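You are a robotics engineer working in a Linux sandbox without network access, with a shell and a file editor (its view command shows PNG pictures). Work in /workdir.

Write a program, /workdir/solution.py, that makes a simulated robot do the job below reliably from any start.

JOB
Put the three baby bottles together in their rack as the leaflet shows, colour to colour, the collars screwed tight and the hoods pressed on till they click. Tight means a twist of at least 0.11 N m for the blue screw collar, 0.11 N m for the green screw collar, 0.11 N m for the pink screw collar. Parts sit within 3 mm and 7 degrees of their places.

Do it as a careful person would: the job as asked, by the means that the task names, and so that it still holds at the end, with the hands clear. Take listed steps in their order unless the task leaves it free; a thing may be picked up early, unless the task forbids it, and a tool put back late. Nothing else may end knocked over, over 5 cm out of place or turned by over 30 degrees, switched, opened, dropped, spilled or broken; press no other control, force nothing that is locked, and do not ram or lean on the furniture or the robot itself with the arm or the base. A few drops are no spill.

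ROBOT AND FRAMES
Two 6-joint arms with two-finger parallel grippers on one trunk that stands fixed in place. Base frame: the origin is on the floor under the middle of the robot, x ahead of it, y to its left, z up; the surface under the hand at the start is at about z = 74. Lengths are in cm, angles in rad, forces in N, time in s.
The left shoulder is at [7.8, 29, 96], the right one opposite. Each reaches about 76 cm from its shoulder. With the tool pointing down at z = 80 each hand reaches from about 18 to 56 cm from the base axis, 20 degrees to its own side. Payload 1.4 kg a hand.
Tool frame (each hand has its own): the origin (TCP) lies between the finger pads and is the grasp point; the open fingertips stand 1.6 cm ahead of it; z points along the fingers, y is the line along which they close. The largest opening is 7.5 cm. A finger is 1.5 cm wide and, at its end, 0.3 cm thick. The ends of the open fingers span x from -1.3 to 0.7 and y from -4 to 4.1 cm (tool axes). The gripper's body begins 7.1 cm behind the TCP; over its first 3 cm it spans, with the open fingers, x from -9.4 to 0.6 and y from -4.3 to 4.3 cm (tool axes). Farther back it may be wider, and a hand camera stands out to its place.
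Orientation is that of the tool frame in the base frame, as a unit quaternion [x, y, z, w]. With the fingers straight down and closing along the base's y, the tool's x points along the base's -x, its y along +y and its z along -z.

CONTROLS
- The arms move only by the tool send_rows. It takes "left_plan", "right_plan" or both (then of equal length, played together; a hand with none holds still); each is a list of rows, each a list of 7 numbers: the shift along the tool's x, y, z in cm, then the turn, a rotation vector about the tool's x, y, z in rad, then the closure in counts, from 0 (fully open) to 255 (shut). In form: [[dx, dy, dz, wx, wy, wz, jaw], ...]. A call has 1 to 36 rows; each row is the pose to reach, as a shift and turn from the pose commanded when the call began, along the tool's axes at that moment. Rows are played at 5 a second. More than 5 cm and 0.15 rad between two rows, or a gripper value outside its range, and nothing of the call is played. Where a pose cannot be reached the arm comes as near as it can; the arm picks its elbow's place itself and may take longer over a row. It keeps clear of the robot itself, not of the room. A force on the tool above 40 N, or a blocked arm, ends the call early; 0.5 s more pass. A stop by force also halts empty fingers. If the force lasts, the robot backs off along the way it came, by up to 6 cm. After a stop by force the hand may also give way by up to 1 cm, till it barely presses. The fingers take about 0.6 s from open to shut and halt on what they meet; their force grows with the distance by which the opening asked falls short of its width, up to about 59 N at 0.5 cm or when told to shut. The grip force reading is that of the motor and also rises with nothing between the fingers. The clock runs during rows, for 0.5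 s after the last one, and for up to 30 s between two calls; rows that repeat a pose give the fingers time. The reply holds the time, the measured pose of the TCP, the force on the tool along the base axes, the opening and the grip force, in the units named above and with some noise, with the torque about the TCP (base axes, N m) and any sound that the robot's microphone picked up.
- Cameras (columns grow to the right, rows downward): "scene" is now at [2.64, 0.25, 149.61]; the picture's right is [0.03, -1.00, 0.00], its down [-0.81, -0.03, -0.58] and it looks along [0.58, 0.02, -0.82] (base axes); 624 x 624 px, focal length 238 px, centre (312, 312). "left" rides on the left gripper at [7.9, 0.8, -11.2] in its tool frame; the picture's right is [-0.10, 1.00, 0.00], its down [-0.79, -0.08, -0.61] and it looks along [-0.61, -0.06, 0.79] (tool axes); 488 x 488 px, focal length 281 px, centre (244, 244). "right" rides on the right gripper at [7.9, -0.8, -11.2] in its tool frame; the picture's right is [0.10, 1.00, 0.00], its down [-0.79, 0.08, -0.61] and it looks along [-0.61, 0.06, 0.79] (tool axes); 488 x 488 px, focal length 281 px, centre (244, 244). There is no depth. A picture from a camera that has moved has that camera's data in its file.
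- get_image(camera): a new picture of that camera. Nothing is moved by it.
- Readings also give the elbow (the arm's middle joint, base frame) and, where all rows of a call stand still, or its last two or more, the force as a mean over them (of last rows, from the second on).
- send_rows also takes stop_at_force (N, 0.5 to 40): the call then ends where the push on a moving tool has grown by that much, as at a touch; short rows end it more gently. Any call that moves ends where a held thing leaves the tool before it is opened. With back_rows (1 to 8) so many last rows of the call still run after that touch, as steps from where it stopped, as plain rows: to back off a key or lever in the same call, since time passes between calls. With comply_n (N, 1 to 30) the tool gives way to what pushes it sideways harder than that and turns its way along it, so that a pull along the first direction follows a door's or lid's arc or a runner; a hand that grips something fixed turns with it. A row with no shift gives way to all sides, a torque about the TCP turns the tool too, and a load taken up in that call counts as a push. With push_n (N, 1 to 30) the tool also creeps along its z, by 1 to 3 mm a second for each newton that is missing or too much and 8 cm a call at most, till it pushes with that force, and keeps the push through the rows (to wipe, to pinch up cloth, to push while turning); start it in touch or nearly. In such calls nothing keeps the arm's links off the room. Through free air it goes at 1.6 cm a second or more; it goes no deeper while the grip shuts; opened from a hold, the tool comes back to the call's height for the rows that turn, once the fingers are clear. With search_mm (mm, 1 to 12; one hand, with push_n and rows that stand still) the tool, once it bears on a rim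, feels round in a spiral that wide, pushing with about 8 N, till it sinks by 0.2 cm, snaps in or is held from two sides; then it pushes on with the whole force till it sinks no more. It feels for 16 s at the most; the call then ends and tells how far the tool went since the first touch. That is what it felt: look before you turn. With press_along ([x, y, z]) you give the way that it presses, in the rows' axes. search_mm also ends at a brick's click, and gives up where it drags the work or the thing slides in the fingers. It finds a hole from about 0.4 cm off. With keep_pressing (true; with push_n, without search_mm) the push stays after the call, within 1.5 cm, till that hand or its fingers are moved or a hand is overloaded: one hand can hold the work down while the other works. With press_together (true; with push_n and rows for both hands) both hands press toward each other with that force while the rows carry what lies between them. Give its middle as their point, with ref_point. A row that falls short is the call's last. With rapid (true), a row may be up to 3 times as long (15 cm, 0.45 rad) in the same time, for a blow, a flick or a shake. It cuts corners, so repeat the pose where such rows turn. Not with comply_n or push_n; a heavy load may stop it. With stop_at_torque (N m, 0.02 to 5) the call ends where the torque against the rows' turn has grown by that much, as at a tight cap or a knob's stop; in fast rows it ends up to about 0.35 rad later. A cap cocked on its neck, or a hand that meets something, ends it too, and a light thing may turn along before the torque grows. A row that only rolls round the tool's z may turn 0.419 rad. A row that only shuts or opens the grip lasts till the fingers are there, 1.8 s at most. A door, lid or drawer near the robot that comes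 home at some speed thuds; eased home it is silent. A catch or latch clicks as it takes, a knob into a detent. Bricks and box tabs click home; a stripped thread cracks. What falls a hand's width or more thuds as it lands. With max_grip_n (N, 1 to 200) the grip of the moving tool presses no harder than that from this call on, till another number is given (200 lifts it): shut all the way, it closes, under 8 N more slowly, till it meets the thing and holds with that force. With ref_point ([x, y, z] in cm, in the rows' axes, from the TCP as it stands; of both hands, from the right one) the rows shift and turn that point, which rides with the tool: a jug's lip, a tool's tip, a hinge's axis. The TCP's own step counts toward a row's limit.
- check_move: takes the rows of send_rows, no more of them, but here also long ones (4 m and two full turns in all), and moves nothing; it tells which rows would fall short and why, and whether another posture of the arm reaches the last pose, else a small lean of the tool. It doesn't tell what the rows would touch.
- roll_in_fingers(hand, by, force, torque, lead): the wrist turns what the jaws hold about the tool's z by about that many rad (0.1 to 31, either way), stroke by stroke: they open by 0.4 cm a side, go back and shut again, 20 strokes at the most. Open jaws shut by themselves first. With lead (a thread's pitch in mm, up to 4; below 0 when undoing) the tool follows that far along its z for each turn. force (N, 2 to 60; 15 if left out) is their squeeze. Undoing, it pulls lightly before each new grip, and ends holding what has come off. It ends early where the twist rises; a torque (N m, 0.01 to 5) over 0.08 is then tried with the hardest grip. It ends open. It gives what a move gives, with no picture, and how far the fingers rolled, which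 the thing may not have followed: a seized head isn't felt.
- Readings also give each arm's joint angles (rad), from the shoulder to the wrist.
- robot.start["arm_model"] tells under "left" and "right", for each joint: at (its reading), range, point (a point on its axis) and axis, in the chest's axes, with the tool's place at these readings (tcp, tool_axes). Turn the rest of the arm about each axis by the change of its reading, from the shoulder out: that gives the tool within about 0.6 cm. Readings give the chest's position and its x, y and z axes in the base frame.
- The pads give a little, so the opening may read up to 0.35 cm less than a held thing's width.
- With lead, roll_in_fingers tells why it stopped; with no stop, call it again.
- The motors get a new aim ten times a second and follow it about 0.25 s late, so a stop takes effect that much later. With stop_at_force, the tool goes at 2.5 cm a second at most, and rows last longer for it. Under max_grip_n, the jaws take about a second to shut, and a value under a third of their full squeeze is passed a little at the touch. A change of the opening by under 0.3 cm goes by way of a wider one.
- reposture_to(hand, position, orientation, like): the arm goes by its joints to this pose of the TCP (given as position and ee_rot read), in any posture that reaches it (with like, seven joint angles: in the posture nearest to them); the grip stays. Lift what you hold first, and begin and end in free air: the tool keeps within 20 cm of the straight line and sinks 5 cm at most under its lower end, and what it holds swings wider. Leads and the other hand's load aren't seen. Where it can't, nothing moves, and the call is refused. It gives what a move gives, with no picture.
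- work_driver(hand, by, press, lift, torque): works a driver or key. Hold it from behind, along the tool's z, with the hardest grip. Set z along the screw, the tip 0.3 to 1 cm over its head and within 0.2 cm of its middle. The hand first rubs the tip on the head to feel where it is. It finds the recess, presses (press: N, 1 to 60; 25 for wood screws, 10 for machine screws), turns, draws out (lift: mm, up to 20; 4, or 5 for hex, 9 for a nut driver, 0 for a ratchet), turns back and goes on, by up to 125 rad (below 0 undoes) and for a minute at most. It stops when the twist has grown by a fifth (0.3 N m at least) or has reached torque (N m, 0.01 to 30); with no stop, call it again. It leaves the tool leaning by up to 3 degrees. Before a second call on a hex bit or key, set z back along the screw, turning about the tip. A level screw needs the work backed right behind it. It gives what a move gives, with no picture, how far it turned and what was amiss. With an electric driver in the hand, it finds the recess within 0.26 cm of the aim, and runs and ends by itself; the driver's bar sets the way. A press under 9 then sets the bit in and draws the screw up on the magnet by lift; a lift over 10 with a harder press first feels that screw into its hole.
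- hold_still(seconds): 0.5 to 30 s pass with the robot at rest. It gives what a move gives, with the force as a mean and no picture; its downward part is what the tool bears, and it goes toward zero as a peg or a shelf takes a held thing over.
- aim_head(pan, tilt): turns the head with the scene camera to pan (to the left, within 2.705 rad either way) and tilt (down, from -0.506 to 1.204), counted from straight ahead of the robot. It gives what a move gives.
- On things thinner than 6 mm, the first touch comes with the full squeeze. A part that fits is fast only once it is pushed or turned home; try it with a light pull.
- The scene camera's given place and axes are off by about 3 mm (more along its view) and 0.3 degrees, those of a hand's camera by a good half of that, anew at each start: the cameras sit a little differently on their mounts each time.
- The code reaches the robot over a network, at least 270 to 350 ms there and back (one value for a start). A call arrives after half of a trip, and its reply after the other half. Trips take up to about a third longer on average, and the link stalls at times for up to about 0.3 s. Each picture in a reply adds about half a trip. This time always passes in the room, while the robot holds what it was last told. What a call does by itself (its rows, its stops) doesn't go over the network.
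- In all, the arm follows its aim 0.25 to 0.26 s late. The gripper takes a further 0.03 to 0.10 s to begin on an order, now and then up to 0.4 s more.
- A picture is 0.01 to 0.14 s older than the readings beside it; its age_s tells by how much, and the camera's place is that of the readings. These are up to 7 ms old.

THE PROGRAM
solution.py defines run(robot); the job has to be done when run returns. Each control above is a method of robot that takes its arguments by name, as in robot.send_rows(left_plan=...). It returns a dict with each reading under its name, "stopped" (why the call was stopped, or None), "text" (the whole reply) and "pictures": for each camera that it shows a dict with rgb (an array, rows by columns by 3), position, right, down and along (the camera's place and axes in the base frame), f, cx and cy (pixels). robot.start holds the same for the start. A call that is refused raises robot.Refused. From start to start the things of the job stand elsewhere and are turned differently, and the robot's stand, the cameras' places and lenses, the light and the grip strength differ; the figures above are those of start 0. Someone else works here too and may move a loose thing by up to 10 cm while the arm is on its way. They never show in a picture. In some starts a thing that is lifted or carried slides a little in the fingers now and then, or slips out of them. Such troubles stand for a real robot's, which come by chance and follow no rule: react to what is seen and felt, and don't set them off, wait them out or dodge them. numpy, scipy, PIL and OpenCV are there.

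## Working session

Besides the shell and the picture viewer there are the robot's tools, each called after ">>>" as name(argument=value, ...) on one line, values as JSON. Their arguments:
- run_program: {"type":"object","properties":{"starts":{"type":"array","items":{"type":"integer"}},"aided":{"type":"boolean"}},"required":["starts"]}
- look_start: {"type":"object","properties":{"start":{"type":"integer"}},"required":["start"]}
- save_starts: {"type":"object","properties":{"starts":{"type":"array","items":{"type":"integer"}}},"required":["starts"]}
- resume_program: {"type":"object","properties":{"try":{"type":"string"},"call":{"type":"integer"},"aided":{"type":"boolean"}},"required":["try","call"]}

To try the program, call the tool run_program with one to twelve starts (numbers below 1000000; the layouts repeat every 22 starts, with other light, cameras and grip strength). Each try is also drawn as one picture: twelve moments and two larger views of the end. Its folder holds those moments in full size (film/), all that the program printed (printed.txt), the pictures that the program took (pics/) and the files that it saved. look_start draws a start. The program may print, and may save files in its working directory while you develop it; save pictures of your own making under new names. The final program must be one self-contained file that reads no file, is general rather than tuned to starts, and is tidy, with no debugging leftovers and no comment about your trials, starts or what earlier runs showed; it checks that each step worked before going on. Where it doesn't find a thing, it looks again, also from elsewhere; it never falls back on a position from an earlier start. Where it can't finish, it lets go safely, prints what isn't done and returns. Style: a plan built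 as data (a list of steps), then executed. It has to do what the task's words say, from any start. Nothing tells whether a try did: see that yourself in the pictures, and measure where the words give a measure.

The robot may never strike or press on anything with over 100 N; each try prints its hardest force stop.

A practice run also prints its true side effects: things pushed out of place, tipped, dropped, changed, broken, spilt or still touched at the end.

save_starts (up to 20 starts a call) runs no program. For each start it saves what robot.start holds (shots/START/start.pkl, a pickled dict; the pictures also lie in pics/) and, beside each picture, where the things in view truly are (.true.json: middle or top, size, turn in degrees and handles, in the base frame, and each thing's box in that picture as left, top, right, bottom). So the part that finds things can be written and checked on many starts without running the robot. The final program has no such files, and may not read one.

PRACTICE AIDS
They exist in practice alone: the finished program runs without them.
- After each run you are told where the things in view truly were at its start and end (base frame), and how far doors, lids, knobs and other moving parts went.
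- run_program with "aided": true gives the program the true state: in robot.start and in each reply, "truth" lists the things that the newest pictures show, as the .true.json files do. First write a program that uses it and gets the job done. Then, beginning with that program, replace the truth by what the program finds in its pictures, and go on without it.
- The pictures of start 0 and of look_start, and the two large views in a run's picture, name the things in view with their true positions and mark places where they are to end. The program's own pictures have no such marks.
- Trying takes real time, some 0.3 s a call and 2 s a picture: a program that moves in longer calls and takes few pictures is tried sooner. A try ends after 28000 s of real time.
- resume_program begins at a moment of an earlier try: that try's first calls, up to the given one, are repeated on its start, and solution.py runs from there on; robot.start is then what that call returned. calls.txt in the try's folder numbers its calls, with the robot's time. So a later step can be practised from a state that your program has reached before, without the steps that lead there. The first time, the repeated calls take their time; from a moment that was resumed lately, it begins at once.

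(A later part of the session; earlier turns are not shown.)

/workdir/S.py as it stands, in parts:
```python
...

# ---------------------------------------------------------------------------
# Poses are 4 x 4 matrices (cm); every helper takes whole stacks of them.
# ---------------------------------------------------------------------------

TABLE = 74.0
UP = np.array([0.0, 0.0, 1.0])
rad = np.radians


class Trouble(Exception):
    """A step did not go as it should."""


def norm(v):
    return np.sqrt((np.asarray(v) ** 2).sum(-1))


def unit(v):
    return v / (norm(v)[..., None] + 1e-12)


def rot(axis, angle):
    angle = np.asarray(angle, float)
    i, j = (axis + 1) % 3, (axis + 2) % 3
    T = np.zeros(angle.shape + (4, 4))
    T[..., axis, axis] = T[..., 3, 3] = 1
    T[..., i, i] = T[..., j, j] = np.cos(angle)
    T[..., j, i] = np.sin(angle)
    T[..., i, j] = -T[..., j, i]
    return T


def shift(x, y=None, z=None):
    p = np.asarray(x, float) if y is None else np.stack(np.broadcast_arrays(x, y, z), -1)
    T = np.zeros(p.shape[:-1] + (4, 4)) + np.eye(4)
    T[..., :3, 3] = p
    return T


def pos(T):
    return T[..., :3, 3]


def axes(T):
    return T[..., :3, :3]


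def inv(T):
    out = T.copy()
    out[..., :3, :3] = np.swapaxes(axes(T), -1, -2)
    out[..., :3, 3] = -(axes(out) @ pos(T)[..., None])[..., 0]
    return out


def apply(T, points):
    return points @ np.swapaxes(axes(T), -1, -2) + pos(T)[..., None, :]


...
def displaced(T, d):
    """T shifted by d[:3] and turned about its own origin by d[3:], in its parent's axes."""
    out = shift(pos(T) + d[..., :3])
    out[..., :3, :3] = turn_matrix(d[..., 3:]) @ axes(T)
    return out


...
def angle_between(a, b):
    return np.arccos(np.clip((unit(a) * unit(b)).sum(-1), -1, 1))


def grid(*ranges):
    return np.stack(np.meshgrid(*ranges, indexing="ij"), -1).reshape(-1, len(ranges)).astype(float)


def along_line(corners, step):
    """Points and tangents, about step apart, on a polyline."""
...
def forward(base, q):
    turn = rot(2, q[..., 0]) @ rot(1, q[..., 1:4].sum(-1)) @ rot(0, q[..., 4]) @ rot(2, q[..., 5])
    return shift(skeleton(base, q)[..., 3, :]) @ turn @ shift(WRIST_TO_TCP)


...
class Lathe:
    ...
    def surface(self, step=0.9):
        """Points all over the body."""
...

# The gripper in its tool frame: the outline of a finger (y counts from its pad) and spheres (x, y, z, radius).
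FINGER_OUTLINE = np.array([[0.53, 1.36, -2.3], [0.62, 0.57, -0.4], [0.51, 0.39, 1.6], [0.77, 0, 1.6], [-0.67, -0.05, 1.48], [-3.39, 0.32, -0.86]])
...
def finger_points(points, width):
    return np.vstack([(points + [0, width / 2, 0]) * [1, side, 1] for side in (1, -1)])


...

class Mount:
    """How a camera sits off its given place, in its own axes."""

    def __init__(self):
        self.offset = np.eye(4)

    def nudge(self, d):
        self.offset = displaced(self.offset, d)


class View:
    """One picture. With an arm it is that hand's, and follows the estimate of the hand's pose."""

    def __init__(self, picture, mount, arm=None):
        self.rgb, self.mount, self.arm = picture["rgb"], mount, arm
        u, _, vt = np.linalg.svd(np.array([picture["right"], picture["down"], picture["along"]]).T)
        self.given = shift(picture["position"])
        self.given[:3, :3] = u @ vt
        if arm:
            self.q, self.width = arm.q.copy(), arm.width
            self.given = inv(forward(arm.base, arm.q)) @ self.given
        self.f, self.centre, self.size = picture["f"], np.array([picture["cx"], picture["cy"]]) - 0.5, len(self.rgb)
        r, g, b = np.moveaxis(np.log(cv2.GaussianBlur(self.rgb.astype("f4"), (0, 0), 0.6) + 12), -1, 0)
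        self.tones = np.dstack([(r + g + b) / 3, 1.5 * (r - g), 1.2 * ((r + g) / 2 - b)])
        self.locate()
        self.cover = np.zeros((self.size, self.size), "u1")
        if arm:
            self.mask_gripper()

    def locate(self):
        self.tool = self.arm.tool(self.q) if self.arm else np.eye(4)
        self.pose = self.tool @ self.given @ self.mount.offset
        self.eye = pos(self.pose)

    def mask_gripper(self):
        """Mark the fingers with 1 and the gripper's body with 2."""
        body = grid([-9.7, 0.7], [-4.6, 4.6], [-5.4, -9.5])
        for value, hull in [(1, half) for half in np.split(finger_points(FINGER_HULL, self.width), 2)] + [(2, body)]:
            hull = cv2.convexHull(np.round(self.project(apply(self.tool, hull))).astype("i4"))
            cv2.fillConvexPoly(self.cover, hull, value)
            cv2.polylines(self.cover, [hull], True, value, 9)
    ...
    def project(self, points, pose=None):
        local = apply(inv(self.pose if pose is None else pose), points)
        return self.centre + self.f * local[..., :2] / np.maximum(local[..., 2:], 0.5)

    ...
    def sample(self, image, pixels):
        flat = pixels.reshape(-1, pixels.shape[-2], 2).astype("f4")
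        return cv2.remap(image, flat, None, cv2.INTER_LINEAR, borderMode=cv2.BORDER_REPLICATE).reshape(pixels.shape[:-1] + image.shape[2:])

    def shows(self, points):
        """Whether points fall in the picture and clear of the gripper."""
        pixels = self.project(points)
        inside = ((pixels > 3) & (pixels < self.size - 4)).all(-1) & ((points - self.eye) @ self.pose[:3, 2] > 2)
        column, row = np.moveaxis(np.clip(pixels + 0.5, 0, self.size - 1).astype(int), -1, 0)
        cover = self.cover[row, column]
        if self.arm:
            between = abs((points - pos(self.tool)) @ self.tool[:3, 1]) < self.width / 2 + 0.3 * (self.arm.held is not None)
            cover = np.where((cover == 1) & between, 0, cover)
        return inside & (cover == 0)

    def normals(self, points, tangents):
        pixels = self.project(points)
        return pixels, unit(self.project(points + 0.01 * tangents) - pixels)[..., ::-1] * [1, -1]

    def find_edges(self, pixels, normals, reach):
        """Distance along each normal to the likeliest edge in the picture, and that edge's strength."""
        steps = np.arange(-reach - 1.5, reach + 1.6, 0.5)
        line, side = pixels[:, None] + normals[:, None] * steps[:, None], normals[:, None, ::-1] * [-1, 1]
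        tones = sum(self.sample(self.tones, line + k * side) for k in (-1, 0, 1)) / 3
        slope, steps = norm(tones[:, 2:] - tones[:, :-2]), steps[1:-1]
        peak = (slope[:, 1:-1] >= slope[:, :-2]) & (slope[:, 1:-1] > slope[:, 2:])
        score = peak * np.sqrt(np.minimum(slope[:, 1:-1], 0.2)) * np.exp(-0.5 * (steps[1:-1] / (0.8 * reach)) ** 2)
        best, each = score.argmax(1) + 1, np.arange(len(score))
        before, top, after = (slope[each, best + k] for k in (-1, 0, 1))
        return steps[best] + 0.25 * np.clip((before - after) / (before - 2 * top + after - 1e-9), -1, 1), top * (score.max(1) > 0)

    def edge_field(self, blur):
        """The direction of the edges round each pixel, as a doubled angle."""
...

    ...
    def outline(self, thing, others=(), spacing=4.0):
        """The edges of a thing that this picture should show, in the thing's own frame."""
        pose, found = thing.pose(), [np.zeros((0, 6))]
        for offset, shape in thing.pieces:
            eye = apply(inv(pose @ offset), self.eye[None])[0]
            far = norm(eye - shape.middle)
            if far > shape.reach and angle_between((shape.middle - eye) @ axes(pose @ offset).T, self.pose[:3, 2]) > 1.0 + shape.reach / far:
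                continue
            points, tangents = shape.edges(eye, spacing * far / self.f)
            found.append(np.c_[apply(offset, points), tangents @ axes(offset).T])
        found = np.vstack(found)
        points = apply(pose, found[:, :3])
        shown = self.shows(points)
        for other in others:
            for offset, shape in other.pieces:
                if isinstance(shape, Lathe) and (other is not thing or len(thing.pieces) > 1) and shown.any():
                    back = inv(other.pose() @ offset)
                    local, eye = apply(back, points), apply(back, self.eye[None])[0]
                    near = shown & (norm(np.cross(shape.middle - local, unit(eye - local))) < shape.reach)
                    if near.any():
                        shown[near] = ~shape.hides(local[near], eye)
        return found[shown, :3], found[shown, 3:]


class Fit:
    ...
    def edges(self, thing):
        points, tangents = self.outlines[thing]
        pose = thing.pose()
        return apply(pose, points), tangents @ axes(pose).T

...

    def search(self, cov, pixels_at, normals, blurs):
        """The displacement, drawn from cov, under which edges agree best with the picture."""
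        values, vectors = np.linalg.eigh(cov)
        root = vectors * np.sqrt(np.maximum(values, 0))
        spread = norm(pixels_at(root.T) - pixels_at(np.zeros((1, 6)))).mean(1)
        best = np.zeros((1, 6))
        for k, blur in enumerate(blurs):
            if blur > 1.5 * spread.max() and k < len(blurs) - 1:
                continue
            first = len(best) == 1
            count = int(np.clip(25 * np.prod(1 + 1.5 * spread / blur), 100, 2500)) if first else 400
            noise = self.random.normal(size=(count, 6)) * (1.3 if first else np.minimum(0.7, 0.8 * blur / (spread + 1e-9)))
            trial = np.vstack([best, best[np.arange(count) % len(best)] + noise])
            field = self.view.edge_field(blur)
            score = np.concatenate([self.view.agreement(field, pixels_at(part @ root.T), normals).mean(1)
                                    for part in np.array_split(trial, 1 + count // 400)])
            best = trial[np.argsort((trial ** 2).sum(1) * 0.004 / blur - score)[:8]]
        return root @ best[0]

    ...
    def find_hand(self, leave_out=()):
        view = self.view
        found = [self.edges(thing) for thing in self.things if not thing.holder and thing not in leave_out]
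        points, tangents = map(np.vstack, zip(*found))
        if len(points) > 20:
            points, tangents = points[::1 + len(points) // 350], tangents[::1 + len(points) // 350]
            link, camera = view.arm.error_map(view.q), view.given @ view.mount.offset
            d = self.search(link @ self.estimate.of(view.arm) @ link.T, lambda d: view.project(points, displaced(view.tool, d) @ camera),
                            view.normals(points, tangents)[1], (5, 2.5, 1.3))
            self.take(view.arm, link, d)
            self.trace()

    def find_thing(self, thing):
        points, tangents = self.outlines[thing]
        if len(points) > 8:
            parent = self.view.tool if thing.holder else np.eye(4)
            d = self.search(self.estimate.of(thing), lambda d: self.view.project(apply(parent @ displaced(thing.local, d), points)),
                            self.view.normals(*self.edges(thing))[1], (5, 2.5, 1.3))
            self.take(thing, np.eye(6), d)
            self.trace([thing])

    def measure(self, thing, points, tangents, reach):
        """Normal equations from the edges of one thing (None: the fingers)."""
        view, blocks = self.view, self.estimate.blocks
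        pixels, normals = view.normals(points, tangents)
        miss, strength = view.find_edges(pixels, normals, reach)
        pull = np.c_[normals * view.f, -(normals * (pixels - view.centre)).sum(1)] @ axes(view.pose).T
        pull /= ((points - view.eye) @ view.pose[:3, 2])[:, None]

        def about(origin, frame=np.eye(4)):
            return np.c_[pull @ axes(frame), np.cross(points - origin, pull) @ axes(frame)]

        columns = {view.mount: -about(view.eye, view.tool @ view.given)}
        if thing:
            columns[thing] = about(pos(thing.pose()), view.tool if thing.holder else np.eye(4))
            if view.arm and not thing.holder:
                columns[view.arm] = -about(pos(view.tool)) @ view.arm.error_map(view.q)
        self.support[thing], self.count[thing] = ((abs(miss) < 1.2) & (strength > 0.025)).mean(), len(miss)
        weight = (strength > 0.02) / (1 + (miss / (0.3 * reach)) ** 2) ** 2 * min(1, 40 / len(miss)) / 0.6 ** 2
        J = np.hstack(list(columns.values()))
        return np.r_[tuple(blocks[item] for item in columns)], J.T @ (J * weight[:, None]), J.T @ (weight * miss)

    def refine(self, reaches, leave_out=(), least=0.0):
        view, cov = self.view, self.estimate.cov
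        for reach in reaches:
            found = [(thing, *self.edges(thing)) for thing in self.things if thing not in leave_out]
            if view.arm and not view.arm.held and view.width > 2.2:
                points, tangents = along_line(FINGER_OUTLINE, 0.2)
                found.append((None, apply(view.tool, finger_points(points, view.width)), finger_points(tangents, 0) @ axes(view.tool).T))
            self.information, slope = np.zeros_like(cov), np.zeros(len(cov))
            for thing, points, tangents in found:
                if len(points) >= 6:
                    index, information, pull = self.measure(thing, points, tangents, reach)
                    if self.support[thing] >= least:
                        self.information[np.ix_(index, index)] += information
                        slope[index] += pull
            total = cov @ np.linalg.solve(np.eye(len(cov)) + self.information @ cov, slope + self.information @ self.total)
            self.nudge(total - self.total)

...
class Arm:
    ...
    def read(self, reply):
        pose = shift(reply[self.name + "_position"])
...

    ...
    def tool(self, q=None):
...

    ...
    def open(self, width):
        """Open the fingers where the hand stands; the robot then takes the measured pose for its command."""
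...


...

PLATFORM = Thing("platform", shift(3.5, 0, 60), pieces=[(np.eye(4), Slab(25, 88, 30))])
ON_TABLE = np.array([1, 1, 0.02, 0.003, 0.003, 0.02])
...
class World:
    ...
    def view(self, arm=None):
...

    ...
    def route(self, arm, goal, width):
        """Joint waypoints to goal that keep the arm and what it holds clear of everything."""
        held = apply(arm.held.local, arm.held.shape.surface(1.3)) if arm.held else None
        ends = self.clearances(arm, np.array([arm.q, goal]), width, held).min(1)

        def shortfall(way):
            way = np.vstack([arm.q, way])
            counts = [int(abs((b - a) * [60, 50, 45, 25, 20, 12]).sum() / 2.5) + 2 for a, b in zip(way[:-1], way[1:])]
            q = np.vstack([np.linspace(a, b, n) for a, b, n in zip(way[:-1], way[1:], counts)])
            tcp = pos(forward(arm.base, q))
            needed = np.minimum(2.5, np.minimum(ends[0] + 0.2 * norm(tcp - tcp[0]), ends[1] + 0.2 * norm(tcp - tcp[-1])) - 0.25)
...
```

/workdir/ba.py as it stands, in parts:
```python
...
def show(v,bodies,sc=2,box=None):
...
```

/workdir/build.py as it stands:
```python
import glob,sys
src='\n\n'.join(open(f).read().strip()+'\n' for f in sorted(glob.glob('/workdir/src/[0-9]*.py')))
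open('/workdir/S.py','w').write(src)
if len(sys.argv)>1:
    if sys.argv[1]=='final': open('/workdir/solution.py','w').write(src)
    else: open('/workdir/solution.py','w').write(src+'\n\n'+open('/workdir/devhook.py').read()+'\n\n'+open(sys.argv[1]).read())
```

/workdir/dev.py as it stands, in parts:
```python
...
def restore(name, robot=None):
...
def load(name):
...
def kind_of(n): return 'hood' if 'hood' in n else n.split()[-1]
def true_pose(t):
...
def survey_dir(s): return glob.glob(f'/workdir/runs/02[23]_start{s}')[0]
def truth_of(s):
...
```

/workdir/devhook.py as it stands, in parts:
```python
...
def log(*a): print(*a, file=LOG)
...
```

View /workdir/tmp/m.png

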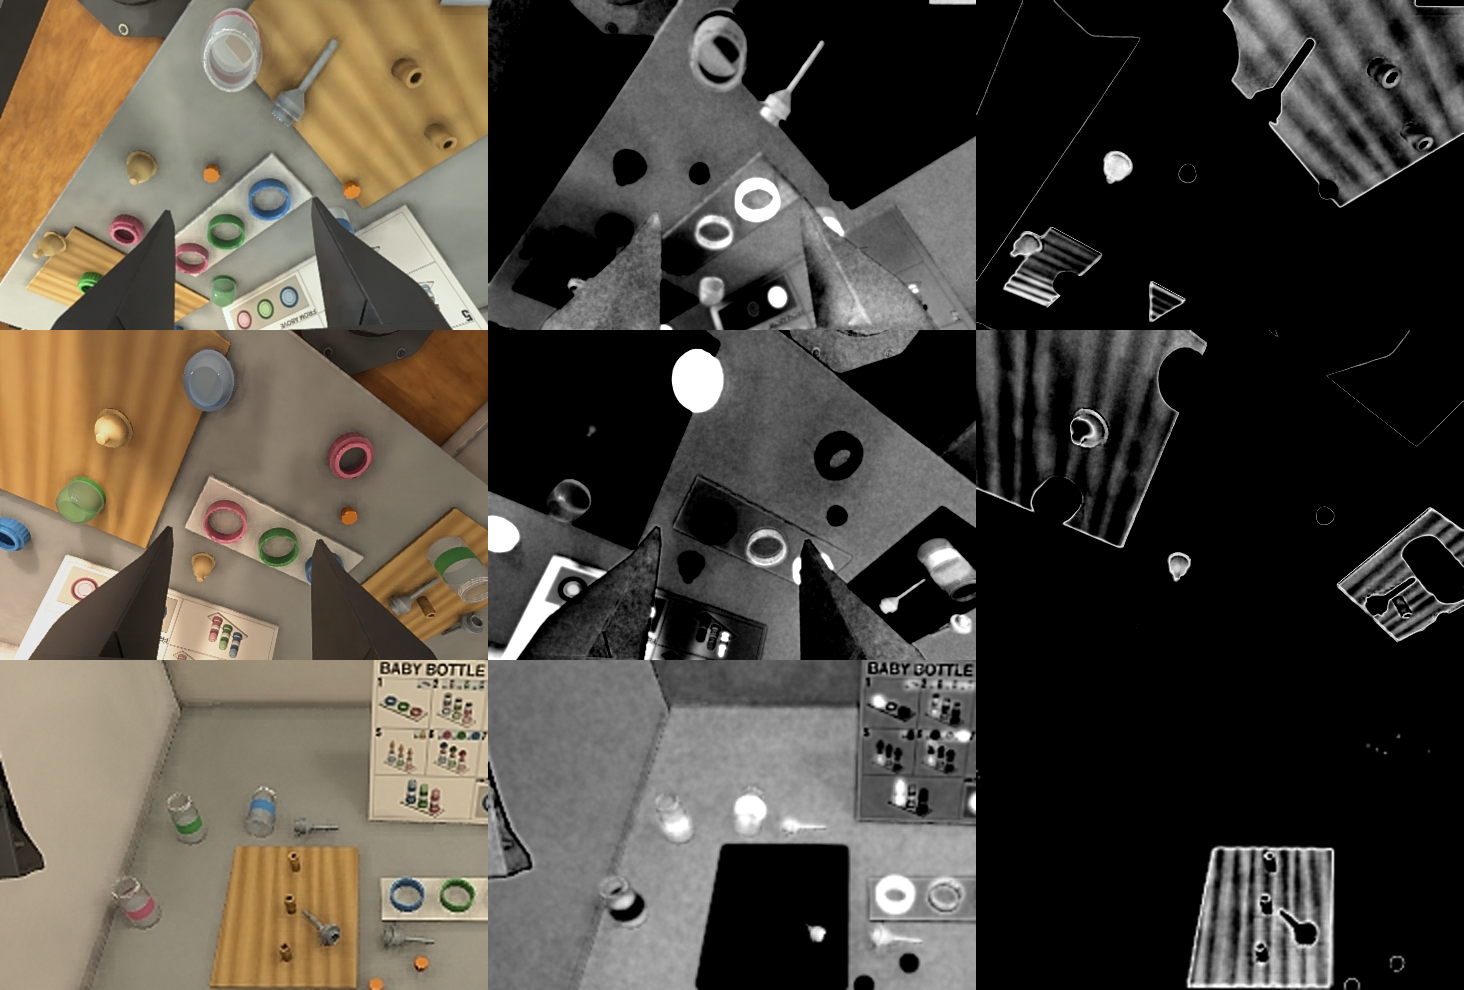

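```bash
cd /workdir; cp -r src src_v1; cp S.py S_v1.py
python3 - <<'E'
# raw survey data, independent of the classes
from dev import *
os.makedirs('data',exist_ok=True)
for s in range(22):
    out=[]
    for f in sorted(glob.glob(survey_dir(s)+'/snap/*.pkl')):
        w,v,_=restore(f)
        G=forward(v.arm.base,v.q)@v.given if v.arm else v.given
        out.append(dict(cam=v.arm.name if v.arm else 'scene',png=v.rgb,G=G,f=v.f,c=v.centre+.5,q=v.q if v.arm else None,width=v.width if v.arm else None))
    pickle.dump((out,truth_of(s)),open(f'data/survey{s}.pkl','wb'))
E
python3 - <<'E'
import re
s=open('/workdir/src/20_shapes.py').read()
tail=s[s.index('# The gripper in its tool frame'):]
head='''# ---------------------------------------------------------------------------
# Shapes: their visible edges, what they hide and how far a point is from them.
# Tangents run so that the shape lies on the same side of every outer edge.
# ---------------------------------------------------------------------------

CREASE, BODY, BAND = range(3)


class Lathe:
    """A body of revolution about z; its section runs out along the bottom, up and in again."""

    CELL, PAD = 0.05, 7.0

    def __init__(self, section, band=None, ball=None):
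        self.section = np.array(section + section[:1], float)
        self.band, self.ball = band, ball
        self.radius, self.height = self.section.max(0)
        self.middle = np.array([0, 0, self.height / 2])
        self.reach = np.hypot(self.radius, self.height / 2)
        self.runs = np.diff(self.section, axis=0)
        self.normals = unit(self.runs[:, ::-1] * [1, -1])
        core = self.section[:-1] - 0.012 * (self.normals + np.roll(self.normals, 1, 0)) * (self.section[:-1, :1] > 0)
        self.core = np.vstack([core, core[:1]])
        size = ((np.array([self.height + 2 * self.PAD, self.radius + self.PAD])) / self.CELL).astype(int)
        solid = cv2.fillPoly(np.zeros(size, "u1"), [np.round((self.section + [0, self.PAD]) / self.CELL).astype("i4")], 1)
        self.field = self.CELL * (cv2.distanceTransform(1 - solid, cv2.DIST_L2, 5) - cv2.distanceTransform(solid, cv2.DIST_L2, 5))
        self.rims = self.circles(self.section[cv2.convexHull(self.section.astype("f4"), returnPoints=False)[:, 0]], 0.7)
        self.skin = self.circles(np.vstack([along_line(self.section, 1.1)[0], self.section]), 1.1)
        self.skin = self.skin[np.unique(np.round(self.skin / 1.1), axis=0, return_index=True)[1]]

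    @staticmethod
    def circles(rings, step):
        turns = [np.linspace(0, 2 * np.pi, max(4, int(2 * np.pi * r / step)), endpoint=False) for r, _ in rings]
        return np.vstack([np.stack([r * np.cos(a), r * np.sin(a), z + 0 * a], 1) for (r, z), a in zip(rings, turns) if r > 0])

    def distance(self, points):
        r = np.hypot(points[..., 0], points[..., 1]) / self.CELL + 0.5
        z = (points[..., 2] + self.PAD) / self.CELL + 0.5
        rows, columns = self.field.shape
        return self.field[np.clip(z, 0, rows - 1).astype(int), np.clip(r, 0, columns - 1).astype(int)]

    def hides(self, points, eye):
        """Whether the body lies between each point and the eye."""
        D, far = unit(eye - points), norm(eye - points)[:, None]
        (r0, z0), (dr, dz) = self.core[:-1].T, np.diff(self.core, axis=0).T
        dz = np.where(abs(dz) < 1e-4, 1e-4, dz)
        e, f = r0 + dr / dz * (points[:, 2:] - z0), dr / dz * D[:, 2:]
        a = (D[:, :2] ** 2).sum(1)[:, None] - f * f + 1e-12
        b = (points[:, :2] * D[:, :2]).sum(1)[:, None] - e * f
        square = b * b - a * ((points[:, :2] ** 2).sum(1)[:, None] - e * e)
        t = (np.array([-1, 1])[:, None, None] * np.sqrt(np.maximum(square, 0)) - b) / a
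        part = (points[:, 2:] + t * D[:, 2:] - z0) / dz
        return ((square > 0) & (part >= 0) & (part <= 1) & (t > 0.06) & (t < far)).any((0, 2))

    def edges(self, eye, step):
        """Points, tangents and sorts of the outline, the creases and the band's borders as the eye sees them."""
        off, bearing = np.hypot(*eye[:2]) + 1e-9, np.arctan2(eye[1], eye[0])
        rows = []

        def circle(r, z, normals, sharp, outward, sort):
            count = max(6, int(2 * np.pi * r / step))
            a = (np.arange(count) + 0.5) * 2 * np.pi / count
            front, back = (n[0] * (off * np.cos(a) - r) + n[1] * (eye[2] - z) > 0 for n in normals)
            block = np.tile([r, z, 0, 0, 0, 1.0, *outward, 0], (count, 1))
            block[:, 2], block[:, 8] = a, np.where(front != back, BODY, sort)
            rows.append(block[(front != back) | (front & sharp)])

        for i, (start, run, n) in enumerate(zip(self.section, self.runs, self.normals)):
            cosine = (start[0] - n[1] * (eye[2] - start[1]) / n[0]) / off if abs(n[0]) > 1e-6 and start[0] + run[0] / 2 > 0 else 2
            if abs(cosine) < 1:
                points, tangents = along_line([start, start + run], step)
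                banded = (self.band[0] < points[:, 1]) & (points[:, 1] < self.band[1]) if self.band else np.zeros(len(points))
                for sign in (1, -1):
                    rows.append(np.c_[points, np.full(len(points), sign * np.arccos(cosine)), tangents,
                                      np.tile([0, *n], (len(points), 1)), BODY + banded])
            if start[0] > 0:
                circle(*start, (self.normals[i - 1], n), self.normals[i - 1] @ n < 0.64, unit(self.normals[i - 1] + n), CREASE)
        for z, way in zip(self.band or (), (-1, 1)):
            circle(self.radius + 0.01, z, [(1, 0), (1, 0)], True, (0, way), BAND)
        r, z, a, dr, dz, round_, nr, nz, sorts = np.vstack(rows).T
        c, s = np.cos(a + bearing), np.sin(a + bearing)
        points, tangents = np.stack([r * c, r * s, z], 1), np.stack([dr * c - round_ * s, dr * s + round_ * c, dz], 1)
        across = unit(np.cross(tangents, points - eye))
        way = np.where((across * np.stack([nr * c, nr * s, nz], 1)).sum(1) < 0, -1, 1)[:, None]
        sorts[(sorts == BODY) & self.hides(points + 0.2 * way * across + 0.3 * unit(eye - points), 2 * points - eye)] = CREASE
        shown = ~self.hides(points, eye)
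        return points[shown], (tangents * way)[shown], sorts[shown].astype(int)


class Slab:
    """A box that stands on z = 0 with its middle over the origin."""

    def __init__(self, *size):
        self.half = np.array(size, float) / 2
        self.height = size[2]
        self.middle, self.reach = self.half * UP, norm(self.half)

    def distance(self, points):
        out = abs(points - self.middle) - self.half
        return norm(np.maximum(out, 0)) + np.minimum(out.max(-1), 0)

    def edges(self, eye, step):
        corners = self.half[:2] * np.array([[1, 1], [1, -1], [-1, -1], [-1, 1], [1, 1]])
        lines = []
        for a, b in zip(corners[:-1], corners[1:]):
            z = 0 if (a + b) @ (eye[:2] - a) > 0 else self.height
            lines.append(along_line([[*a, z], [*b, z]], 2 * step))
        points, tangents = map(np.vstack, zip(*lines))
        return points, tangents, np.full(len(points), BODY)


# A ball is the height and radius of the plainest blob of a part.
SHAPES = {
    "bottle": Lathe([(0, 0), (2.53, 0), (2.55, 7.35), (2.1, 8.25), (2.1, 9.8), (1.8, 9.8), (1.8, 8.2), (2.3, 7.2), (2.3, 0.25), (0, 0.25)],
                    band=(2.6, 5.2), ball=(3.9, 2.5)),
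    "tube": Lathe([(0, 0), (0.41, 0), (0.41, 5.33), (1.67, 6.77), (1.67, 7.78), (2.01, 7.78), (2.01, 7.97), (1.24, 7.97), (1.24, 8.92),
                   (0.96, 8.92), (0.96, 7.9), (0, 7.9)], ball=(7.3, 1.8)),
    "insert": Lathe([(0, 0), (0.84, 0), (0.93, 0.85), (1.11, 0.85), (1.11, 1.7), (0, 1.7)], ball=(0.9, 1.15)),
    "teat": Lathe([(0, 0), (2.04, 0), (2.04, 0.28), (1.57, 0.28), (1.57, 2.2), (0.97, 2.86), (0.56, 3.42), (0.56, 4.3), (0.47, 4.6), (0, 4.72)],
                  ball=(1.2, 2.0)),
    "collar": Lathe([(2.2, 0), (2.52, 0), (2.53, 1.85), (2.14, 1.85), (2.14, 2.55), (1.58, 2.55), (1.58, 1.7), (2.2, 1.7)], ball=(1.2, 2.55)),
    "hood": Lathe([(0, 0), (2.46, 0), (2.48, 1.4), (2.41, 3.12), (2.16, 4.15), (1.56, 4.74), (0, 4.8)], ball=(2.2, 2.8)),
}
RING = Lathe([(2.65, 0.8), (3.08, 0.8), (3.08, 2.8), (2.82, 2.8), (2.65, 2.5)])
POST = Lathe([(0, 0.8), (1.0, 0.8), (1.0, 4.8), (0.55, 4.8), (0.55, 2.0), (0, 2.0)])
PLATE, BOARD = Slab(9.5, 28, 0.8), Slab(30, 24.5, 0.8)

# Tints on the red-green and yellow-blue axes, counted from the grey of the table; (0, 0) stands for none.
TINTS = {"blue": (-0.58, -0.66), "green": (-0.68, 0.26), "pink": (0.76, 0.04), "insert": (0.63, 1.05), "teat": (0.22, 0.44),
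         "tube": (-0.06, -0.1), "bottle": (-0.05, -0.1), "board": (0.33, 0.59), None: (0, 0)}
COLOURS = ("blue", "green", "pink")


class Piece:
    """A shape at an offset, with a tint for each sort of its edges."""

    def __init__(self, shape, offset=(0, 0, 0), body=None, band=None, depth=1.0):
        self.shape, self.offset = shape, shift(offset)
        self.tints = depth * np.array([TINTS[None], TINTS[body], TINTS[band]])


class Thing:
    """A rigid thing; its pose is in the tool's frame while it is held."""

    def __init__(self, kind, pose, colour=None, pieces=None):
        self.kind, self.colour, self.local = kind, colour, pose
        self.pieces = pieces or [Piece(SHAPES[kind], body=kind if kind in TINTS else colour, band=colour, depth=0.45 if kind == "hood" else 1)]
        self.shape = self.pieces[0].shape
        self.holder = None
        self.seated = False

    def __str__(self):
        return f"{self.colour} {self.kind}" if self.colour else self.kind

    def pose(self):
        return self.holder.tool() @ self.local if self.holder else self.local

    def point(self, height):
        return pos(self.pose() @ shift(0, 0, height))

    def middle(self):
        return self.point(self.shape.height / 2)

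    def nudge(self, d):
        self.local = displaced(self.local, d)

    def distance(self, points):
        return np.min([piece.shape.distance(apply(inv(self.pose() @ piece.offset), points)) for piece in self.pieces], 0)


'''
open('/workdir/src/20_shapes.py','w').write(head+tail)

s=open('/workdir/src/30_view.py').read()
a=s.index('class Mount:');b=s.index('    def locate(self):')
s=s[:a]+'''class Mount:
    """How a camera sits off its given place, in its own axes, and the tint that it gives to grey."""

    def __init__(self):
        self.offset, self.grey = np.eye(4), None

    def nudge(self, d):
        self.offset = displaced(self.offset, d)


class View:
    """One picture. With an arm it is that hand's, and follows the estimate of the hand's pose."""

    def __init__(self, picture, mount, arm=None):
        self.mount, self.arm, self.held = mount, arm, arm and arm.held
        u, _, vt = np.linalg.svd(np.array([picture["right"], picture["down"], picture["along"]]).T)
        self.given = shift(picture["position"])
        self.given[:3, :3] = u @ vt
        if arm:
            self.q, self.width = arm.q.copy(), arm.width
            self.given = inv(forward(arm.base, arm.q)) @ self.given
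        self.f, self.centre, self.size = picture["f"], np.array([picture["cx"], picture["cy"]]) - 0.5, len(picture["rgb"])
        r, g, b = np.moveaxis(np.log(cv2.GaussianBlur(picture["rgb"].astype("f4"), (0, 0), 0.6) + 12), -1, 0)
        self.tones = np.dstack([(r + g + b) / 3, 1.5 * (r - g), 1.2 * ((r + g) / 2 - b)])
        self.blurs = {}
        self.locate()
        self.cover = np.zeros((self.size, self.size), "u1")
        if arm:
            self.mask_gripper()
        self.balance()

    def balance(self):
        """Take the camera's colour cast, as seen on the table, out of the tones."""
        points = grid(np.arange(25, 75, 0.7), np.arange(-55, 55, 0.7), [TABLE])
        points = points[self.shows(points)]
        if self.mount.grey is None:
            tints, grey = self.sample(self.tones, self.project(points))[:, 1:], np.array([0.06, 0.13])
            for reach in (0.3, 0.15, 0.08, 0.05):
                grey = np.median(tints[norm(tints - grey) < max(reach, np.percentile(norm(tints - grey), 5))], 0)
            self.mount.grey = grey
        self.tones[..., 1:] -= self.mount.grey

'''+s[b:]
s=s.replace('''        points = grid(np.arange(25, 75, 0.7), np.arange(-55, 55, 0.7), [TABLE])
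        points = points[self.shows(points)]
        if self.mount.grey is None:
            tints, grey = self.sample(self.tones, self.project(points))''','''        if self.mount.grey is None:
            points = grid(np.arange(25, 75, 0.7), np.arange(-55, 55, 0.7), [TABLE])
            tints, grey = self.sample(self.tones, self.project(points[self.shows(points)]))''')
s=s.replace("0.3 * (self.arm.held is not None)","0.3 * (self.held is not None)")
a=s.index('    def find_edges(')
s=s[:a]+'''    def find_edges(self, pixels, normals, tints, reach):
        """Distance along each normal to the likeliest edge in the picture, and that edge's strength."""
        steps = np.arange(-reach - 2.5, reach + 2.6, 0.5)
        line, side = pixels[:, None] + normals[:, None] * steps[:, None], normals[:, None, ::-1] * [-1, 1]
        tones = sum(self.sample(self.tones, line + k * side) for k in (-1, 0, 1)) / 3
        unlike = norm(tones[..., 1:] - tints[:, None])
        sense = np.tanh((unlike[:, 8:] - unlike[:, :-8]) / 0.06) * tints.any(1)[:, None]
        slope, steps = norm(tones[:, 4:-2] - tones[:, 2:-4]), steps[3:-3]
        peak = (slope[:, 1:-1] >= slope[:, :-2]) & (slope[:, 1:-1] > slope[:, 2:])
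        score = peak * np.sqrt(np.minimum(slope[:, 1:-1], 0.2)) * np.exp(-0.5 * (steps[1:-1] / (0.8 * reach)) ** 2) * (1 + 0.5 * sense)
        best, each = score.argmax(1) + 1, np.arange(len(score))
        before, top, after = (slope[each, best + k] for k in (-1, 0, 1))
        return steps[best] + 0.25 * np.clip((before - after) / (before - 2 * top + after - 1e-9), -1, 1), top * (score.max(1) > 0)

    def blurred(self, blur):
        """The direction of the edges round each pixel, as a doubled angle, and the tint there."""
        if blur not in self.blurs:
            dx, dy = (cv2.Sobel(self.tones, -1, k, 1 - k) / 8 for k in (1, 0))
            xx, xy, yy = (dx * dx).sum(2), (dx * dy).sum(2), (dy * dy).sum(2)
            field = np.dstack([xx - yy, 2 * xy]) / (xx + yy + 0.03 ** 2)[..., None]
            self.blurs[blur] = cv2.GaussianBlur(field, (0, 0), blur), cv2.GaussianBlur(self.tones[..., 1:], (0, 0), 0.5 * blur)
        return self.blurs[blur]

    def agreement(self, pixels, normals, tints, blur):
        """How well edges lie on the picture's edges, with their own tint on the inner side."""
        field, tint = self.blurred(blur)
        found = self.sample(field, pixels)
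        nx, ny = normals[..., 0], normals[..., 1]
        aligned = (nx * nx - ny * ny) * found[..., 0] + 2 * nx * ny * found[..., 1]
        outside, inside = (norm(self.sample(tint, pixels + way * (0.5 + blur) * normals) - tints.astype("f4")) for way in (1, -1))
        tinted = np.tanh((outside - inside) / 0.06) / (1 + (inside / (0.06 + 0.3 * norm(tints))) ** 2)
        return np.where(tints.any(-1), 0.6 * (aligned + tinted), aligned) * ((pixels > 0) & (pixels < self.size)).all(-1)

    def hidden(self, points, things):
        hidden = np.zeros(len(points), bool)
        for thing in things:
            for piece in thing.pieces:
                if isinstance(piece.shape, Lathe):
                    back = inv(thing.pose() @ piece.offset)
                    local, eye = apply(back, points), apply(back, self.eye[None])[0]
                    sight = unit(eye - local)
                    near = norm(piece.shape.middle - local) ** 2 - ((piece.shape.middle - local) * sight).sum(1) ** 2 < piece.shape.reach ** 2
                    if near.any():
                        hidden[near] |= piece.shape.hides(local[near], eye)
        return hidden

    def outline(self, thing, others=(), spacing=4.0):
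        """Points and tangents, in the thing's own frame, and tints of the edges that this picture should show."""
        pose, found = thing.pose(), [np.zeros((0, 8))]
        for piece in thing.pieces:
            shape, eye = piece.shape, apply(inv(pose @ piece.offset), self.eye[None])[0]
            far = norm(eye - shape.middle)
            if far < shape.reach or angle_between((shape.middle - eye) @ axes(pose).T, self.pose[:3, 2]) < 0.9 + shape.reach / far:
                points, tangents, sorts = shape.edges(eye, spacing * far / self.f)
                found.append(np.c_[points + pos(piece.offset), tangents, piece.tints[sorts]])
        found = np.vstack(found)
        found = found[self.shows(apply(pose, found[:, :3]))]
        if len(found):
            found = found[~self.hidden(apply(pose, found[:, :3]), [other for other in others if other is not thing or len(thing.pieces) > 1])]
        return found[:, :3], found[:, 3:6], found[:, 6:]
'''
open('/workdir/src/30_view.py','w').write(s)

s=open('/workdir/src/40_fit.py').read()
s=s.replace('''        points, tangents = self.outlines[thing]
        pose = thing.pose()
        return apply(pose, points), tangents @ axes(pose).T''','''        points, tangents, tints = self.outlines[thing]
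        pose = thing.pose()
        return apply(pose, points), tangents @ axes(pose).T, tints''')
s=s.replace("def search(self, cov, pixels_at, normals, blurs):","def search(self, cov, pixels_at, normals, tints, blurs=(5, 2.5, 1.3)):")
s=s.replace('''            field = self.view.edge_field(blur)
            score = np.concatenate([self.view.agreement(field, pixels_at(part @ root.T), normals).mean(1)''','''            score = np.concatenate([self.view.agreement(pixels_at(part @ root.T), normals, tints, blur).mean(1)''')
s=s.replace('''        points, tangents = map(np.vstack, zip(*found))
        if len(points) > 20:
            points, tangents = points[::1 + len(points) // 350], tangents[::1 + len(points) // 350]''','''        points, tangents, tints = (column[::1 + len(column) // 350] for column in map(np.vstack, zip(*found)))
        if len(points) > 20:''')
s=s.replace("view.normals(points, tangents)[1], (5, 2.5, 1.3))","view.normals(points, tangents)[1], tints)")
s=s.replace('''        points, tangents = self.outlines[thing]
        if len(points) > 8:''','''        points, _, tints = self.outlines[thing]
        if len(points) > 8:''')
s=s.replace("self.view.normals(*self.edges(thing))[1], (5, 2.5, 1.3))","self.view.normals(*self.edges(thing)[:2])[1], tints)")
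s=s.replace("def measure(self, thing, points, tangents, reach):","def measure(self, thing, points, tangents, tints, reach):").replace("view.find_edges(pixels, normals, reach)","view.find_edges(pixels, normals, tints, reach)")
s=s.replace('''                found.append((None, apply(view.tool, finger_points(points, view.width)), finger_points(tangents, 0) @ axes(view.tool).T))''','''                found.append((None, apply(view.tool, finger_points(points, view.width)), finger_points(tangents, 0) @ axes(view.tool).T,
                              np.zeros((2 * len(points), 2))))''')
s=s.replace("for thing, points, tangents in found:","for thing, points, tangents, tints in found:").replace("self.measure(thing, points, tangents, reach)","self.measure(thing, points, tangents, tints, reach)")
open('/workdir/src/40_fit.py','w').write(s)

s=open('/workdir/src/60_world.py').read()
s=s.replace("pieces=[(np.eye(4), Slab(25, 88, 30))]","pieces=[Piece(Slab(25, 88, 30))]")
s=s.replace('''            for offset, shape in thing.pieces:
                pose = thing.pose() @ offset''','''            for piece in thing.pieces:
                shape, pose = piece.shape, thing.pose() @ piece.offset''')
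s=s.replace("arm.held.shape.surface(1.3)","arm.held.shape.skin")
open('/workdir/src/60_world.py','w').write(s)
E
python3 build.py
cat > replay.py <<'E'
from dev import *
class Stub:
    def __init__(s):
        s.start={}
        for h,y in(('left',14),('right',-14)):s.start.update({h+'_position':[30,y,99],h+'_ee_rot':[0,1,0,0],h+'_grip_width':7.5,h+'_wrist_force':[0,0,0],h+'_wrist_torque':[0,0,0]})
    def get_image(s,camera):return {'pictures':{camera:s.pic}}
def feed(w,d):
    G=d['G'];w.robot.pic=dict(rgb=cv2.imdecode(d['png'],1),position=G[:3,3],right=G[:3,0],down=G[:3,1],along=G[:3,2],f=d['f'],cx=d['c'][0],cy=d['c'][1])
    if d['cam']=='scene':return None
    a=w.arms[d['cam']=='right'];a.q=d['q'];a.width=d['width'];return a
def draw(v,rgb,things,sc=2,arrows=False,hide=None):
    im=cv2.resize(np.ascontiguousarray(rgb[...,::-1]),None,fx=sc,fy=sc,interpolation=cv2.INTER_CUBIC)
    for t in things:
        P,T,C=v.outline(t,things if hide is None else hide)
        if not len(P):continue
        px,n=v.normals(apply(t.pose(),P),T@axes(t.pose()).T)
        for p,k,c in zip((px+.5)*sc,n,C):
            if arrows and c.any():cv2.line(im,tuple(p.astype(int)),tuple((p+6*k).astype(int)),(0,0,255))
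            a,b=p.astype(int);im[b:b+2,a:a+2]=(0,255,255) if c.any() else (255,255,0)
    return im
E
python3 - <<'E'
from replay import *
D,T=pickle.load(open('data/survey3.pkl','rb'));w=World(Stub());a=feed(w,D[1]);v=w.view(a)
ts=[Thing(kind_of(t['name']),true_pose(t),t['name'].split()[0] if kind_of(t['name']) in('bottle','collar','hood') else None) for t in T]
ts.append(Thing('board',shift(42.7,23.3,74),pieces=[Piece(BOARD,body='board')]))
import time;t=time.time();[v.outline(x) for x in ts];print((time.time()-t)/len(ts),v.mount.grey)
cv2.imwrite('tmp/m.png',draw(v,w.robot.pic['rgb'],ts,2,True)[:600])
E
```

```text
0.0007915496826171875 [-0.01  0.09]
```

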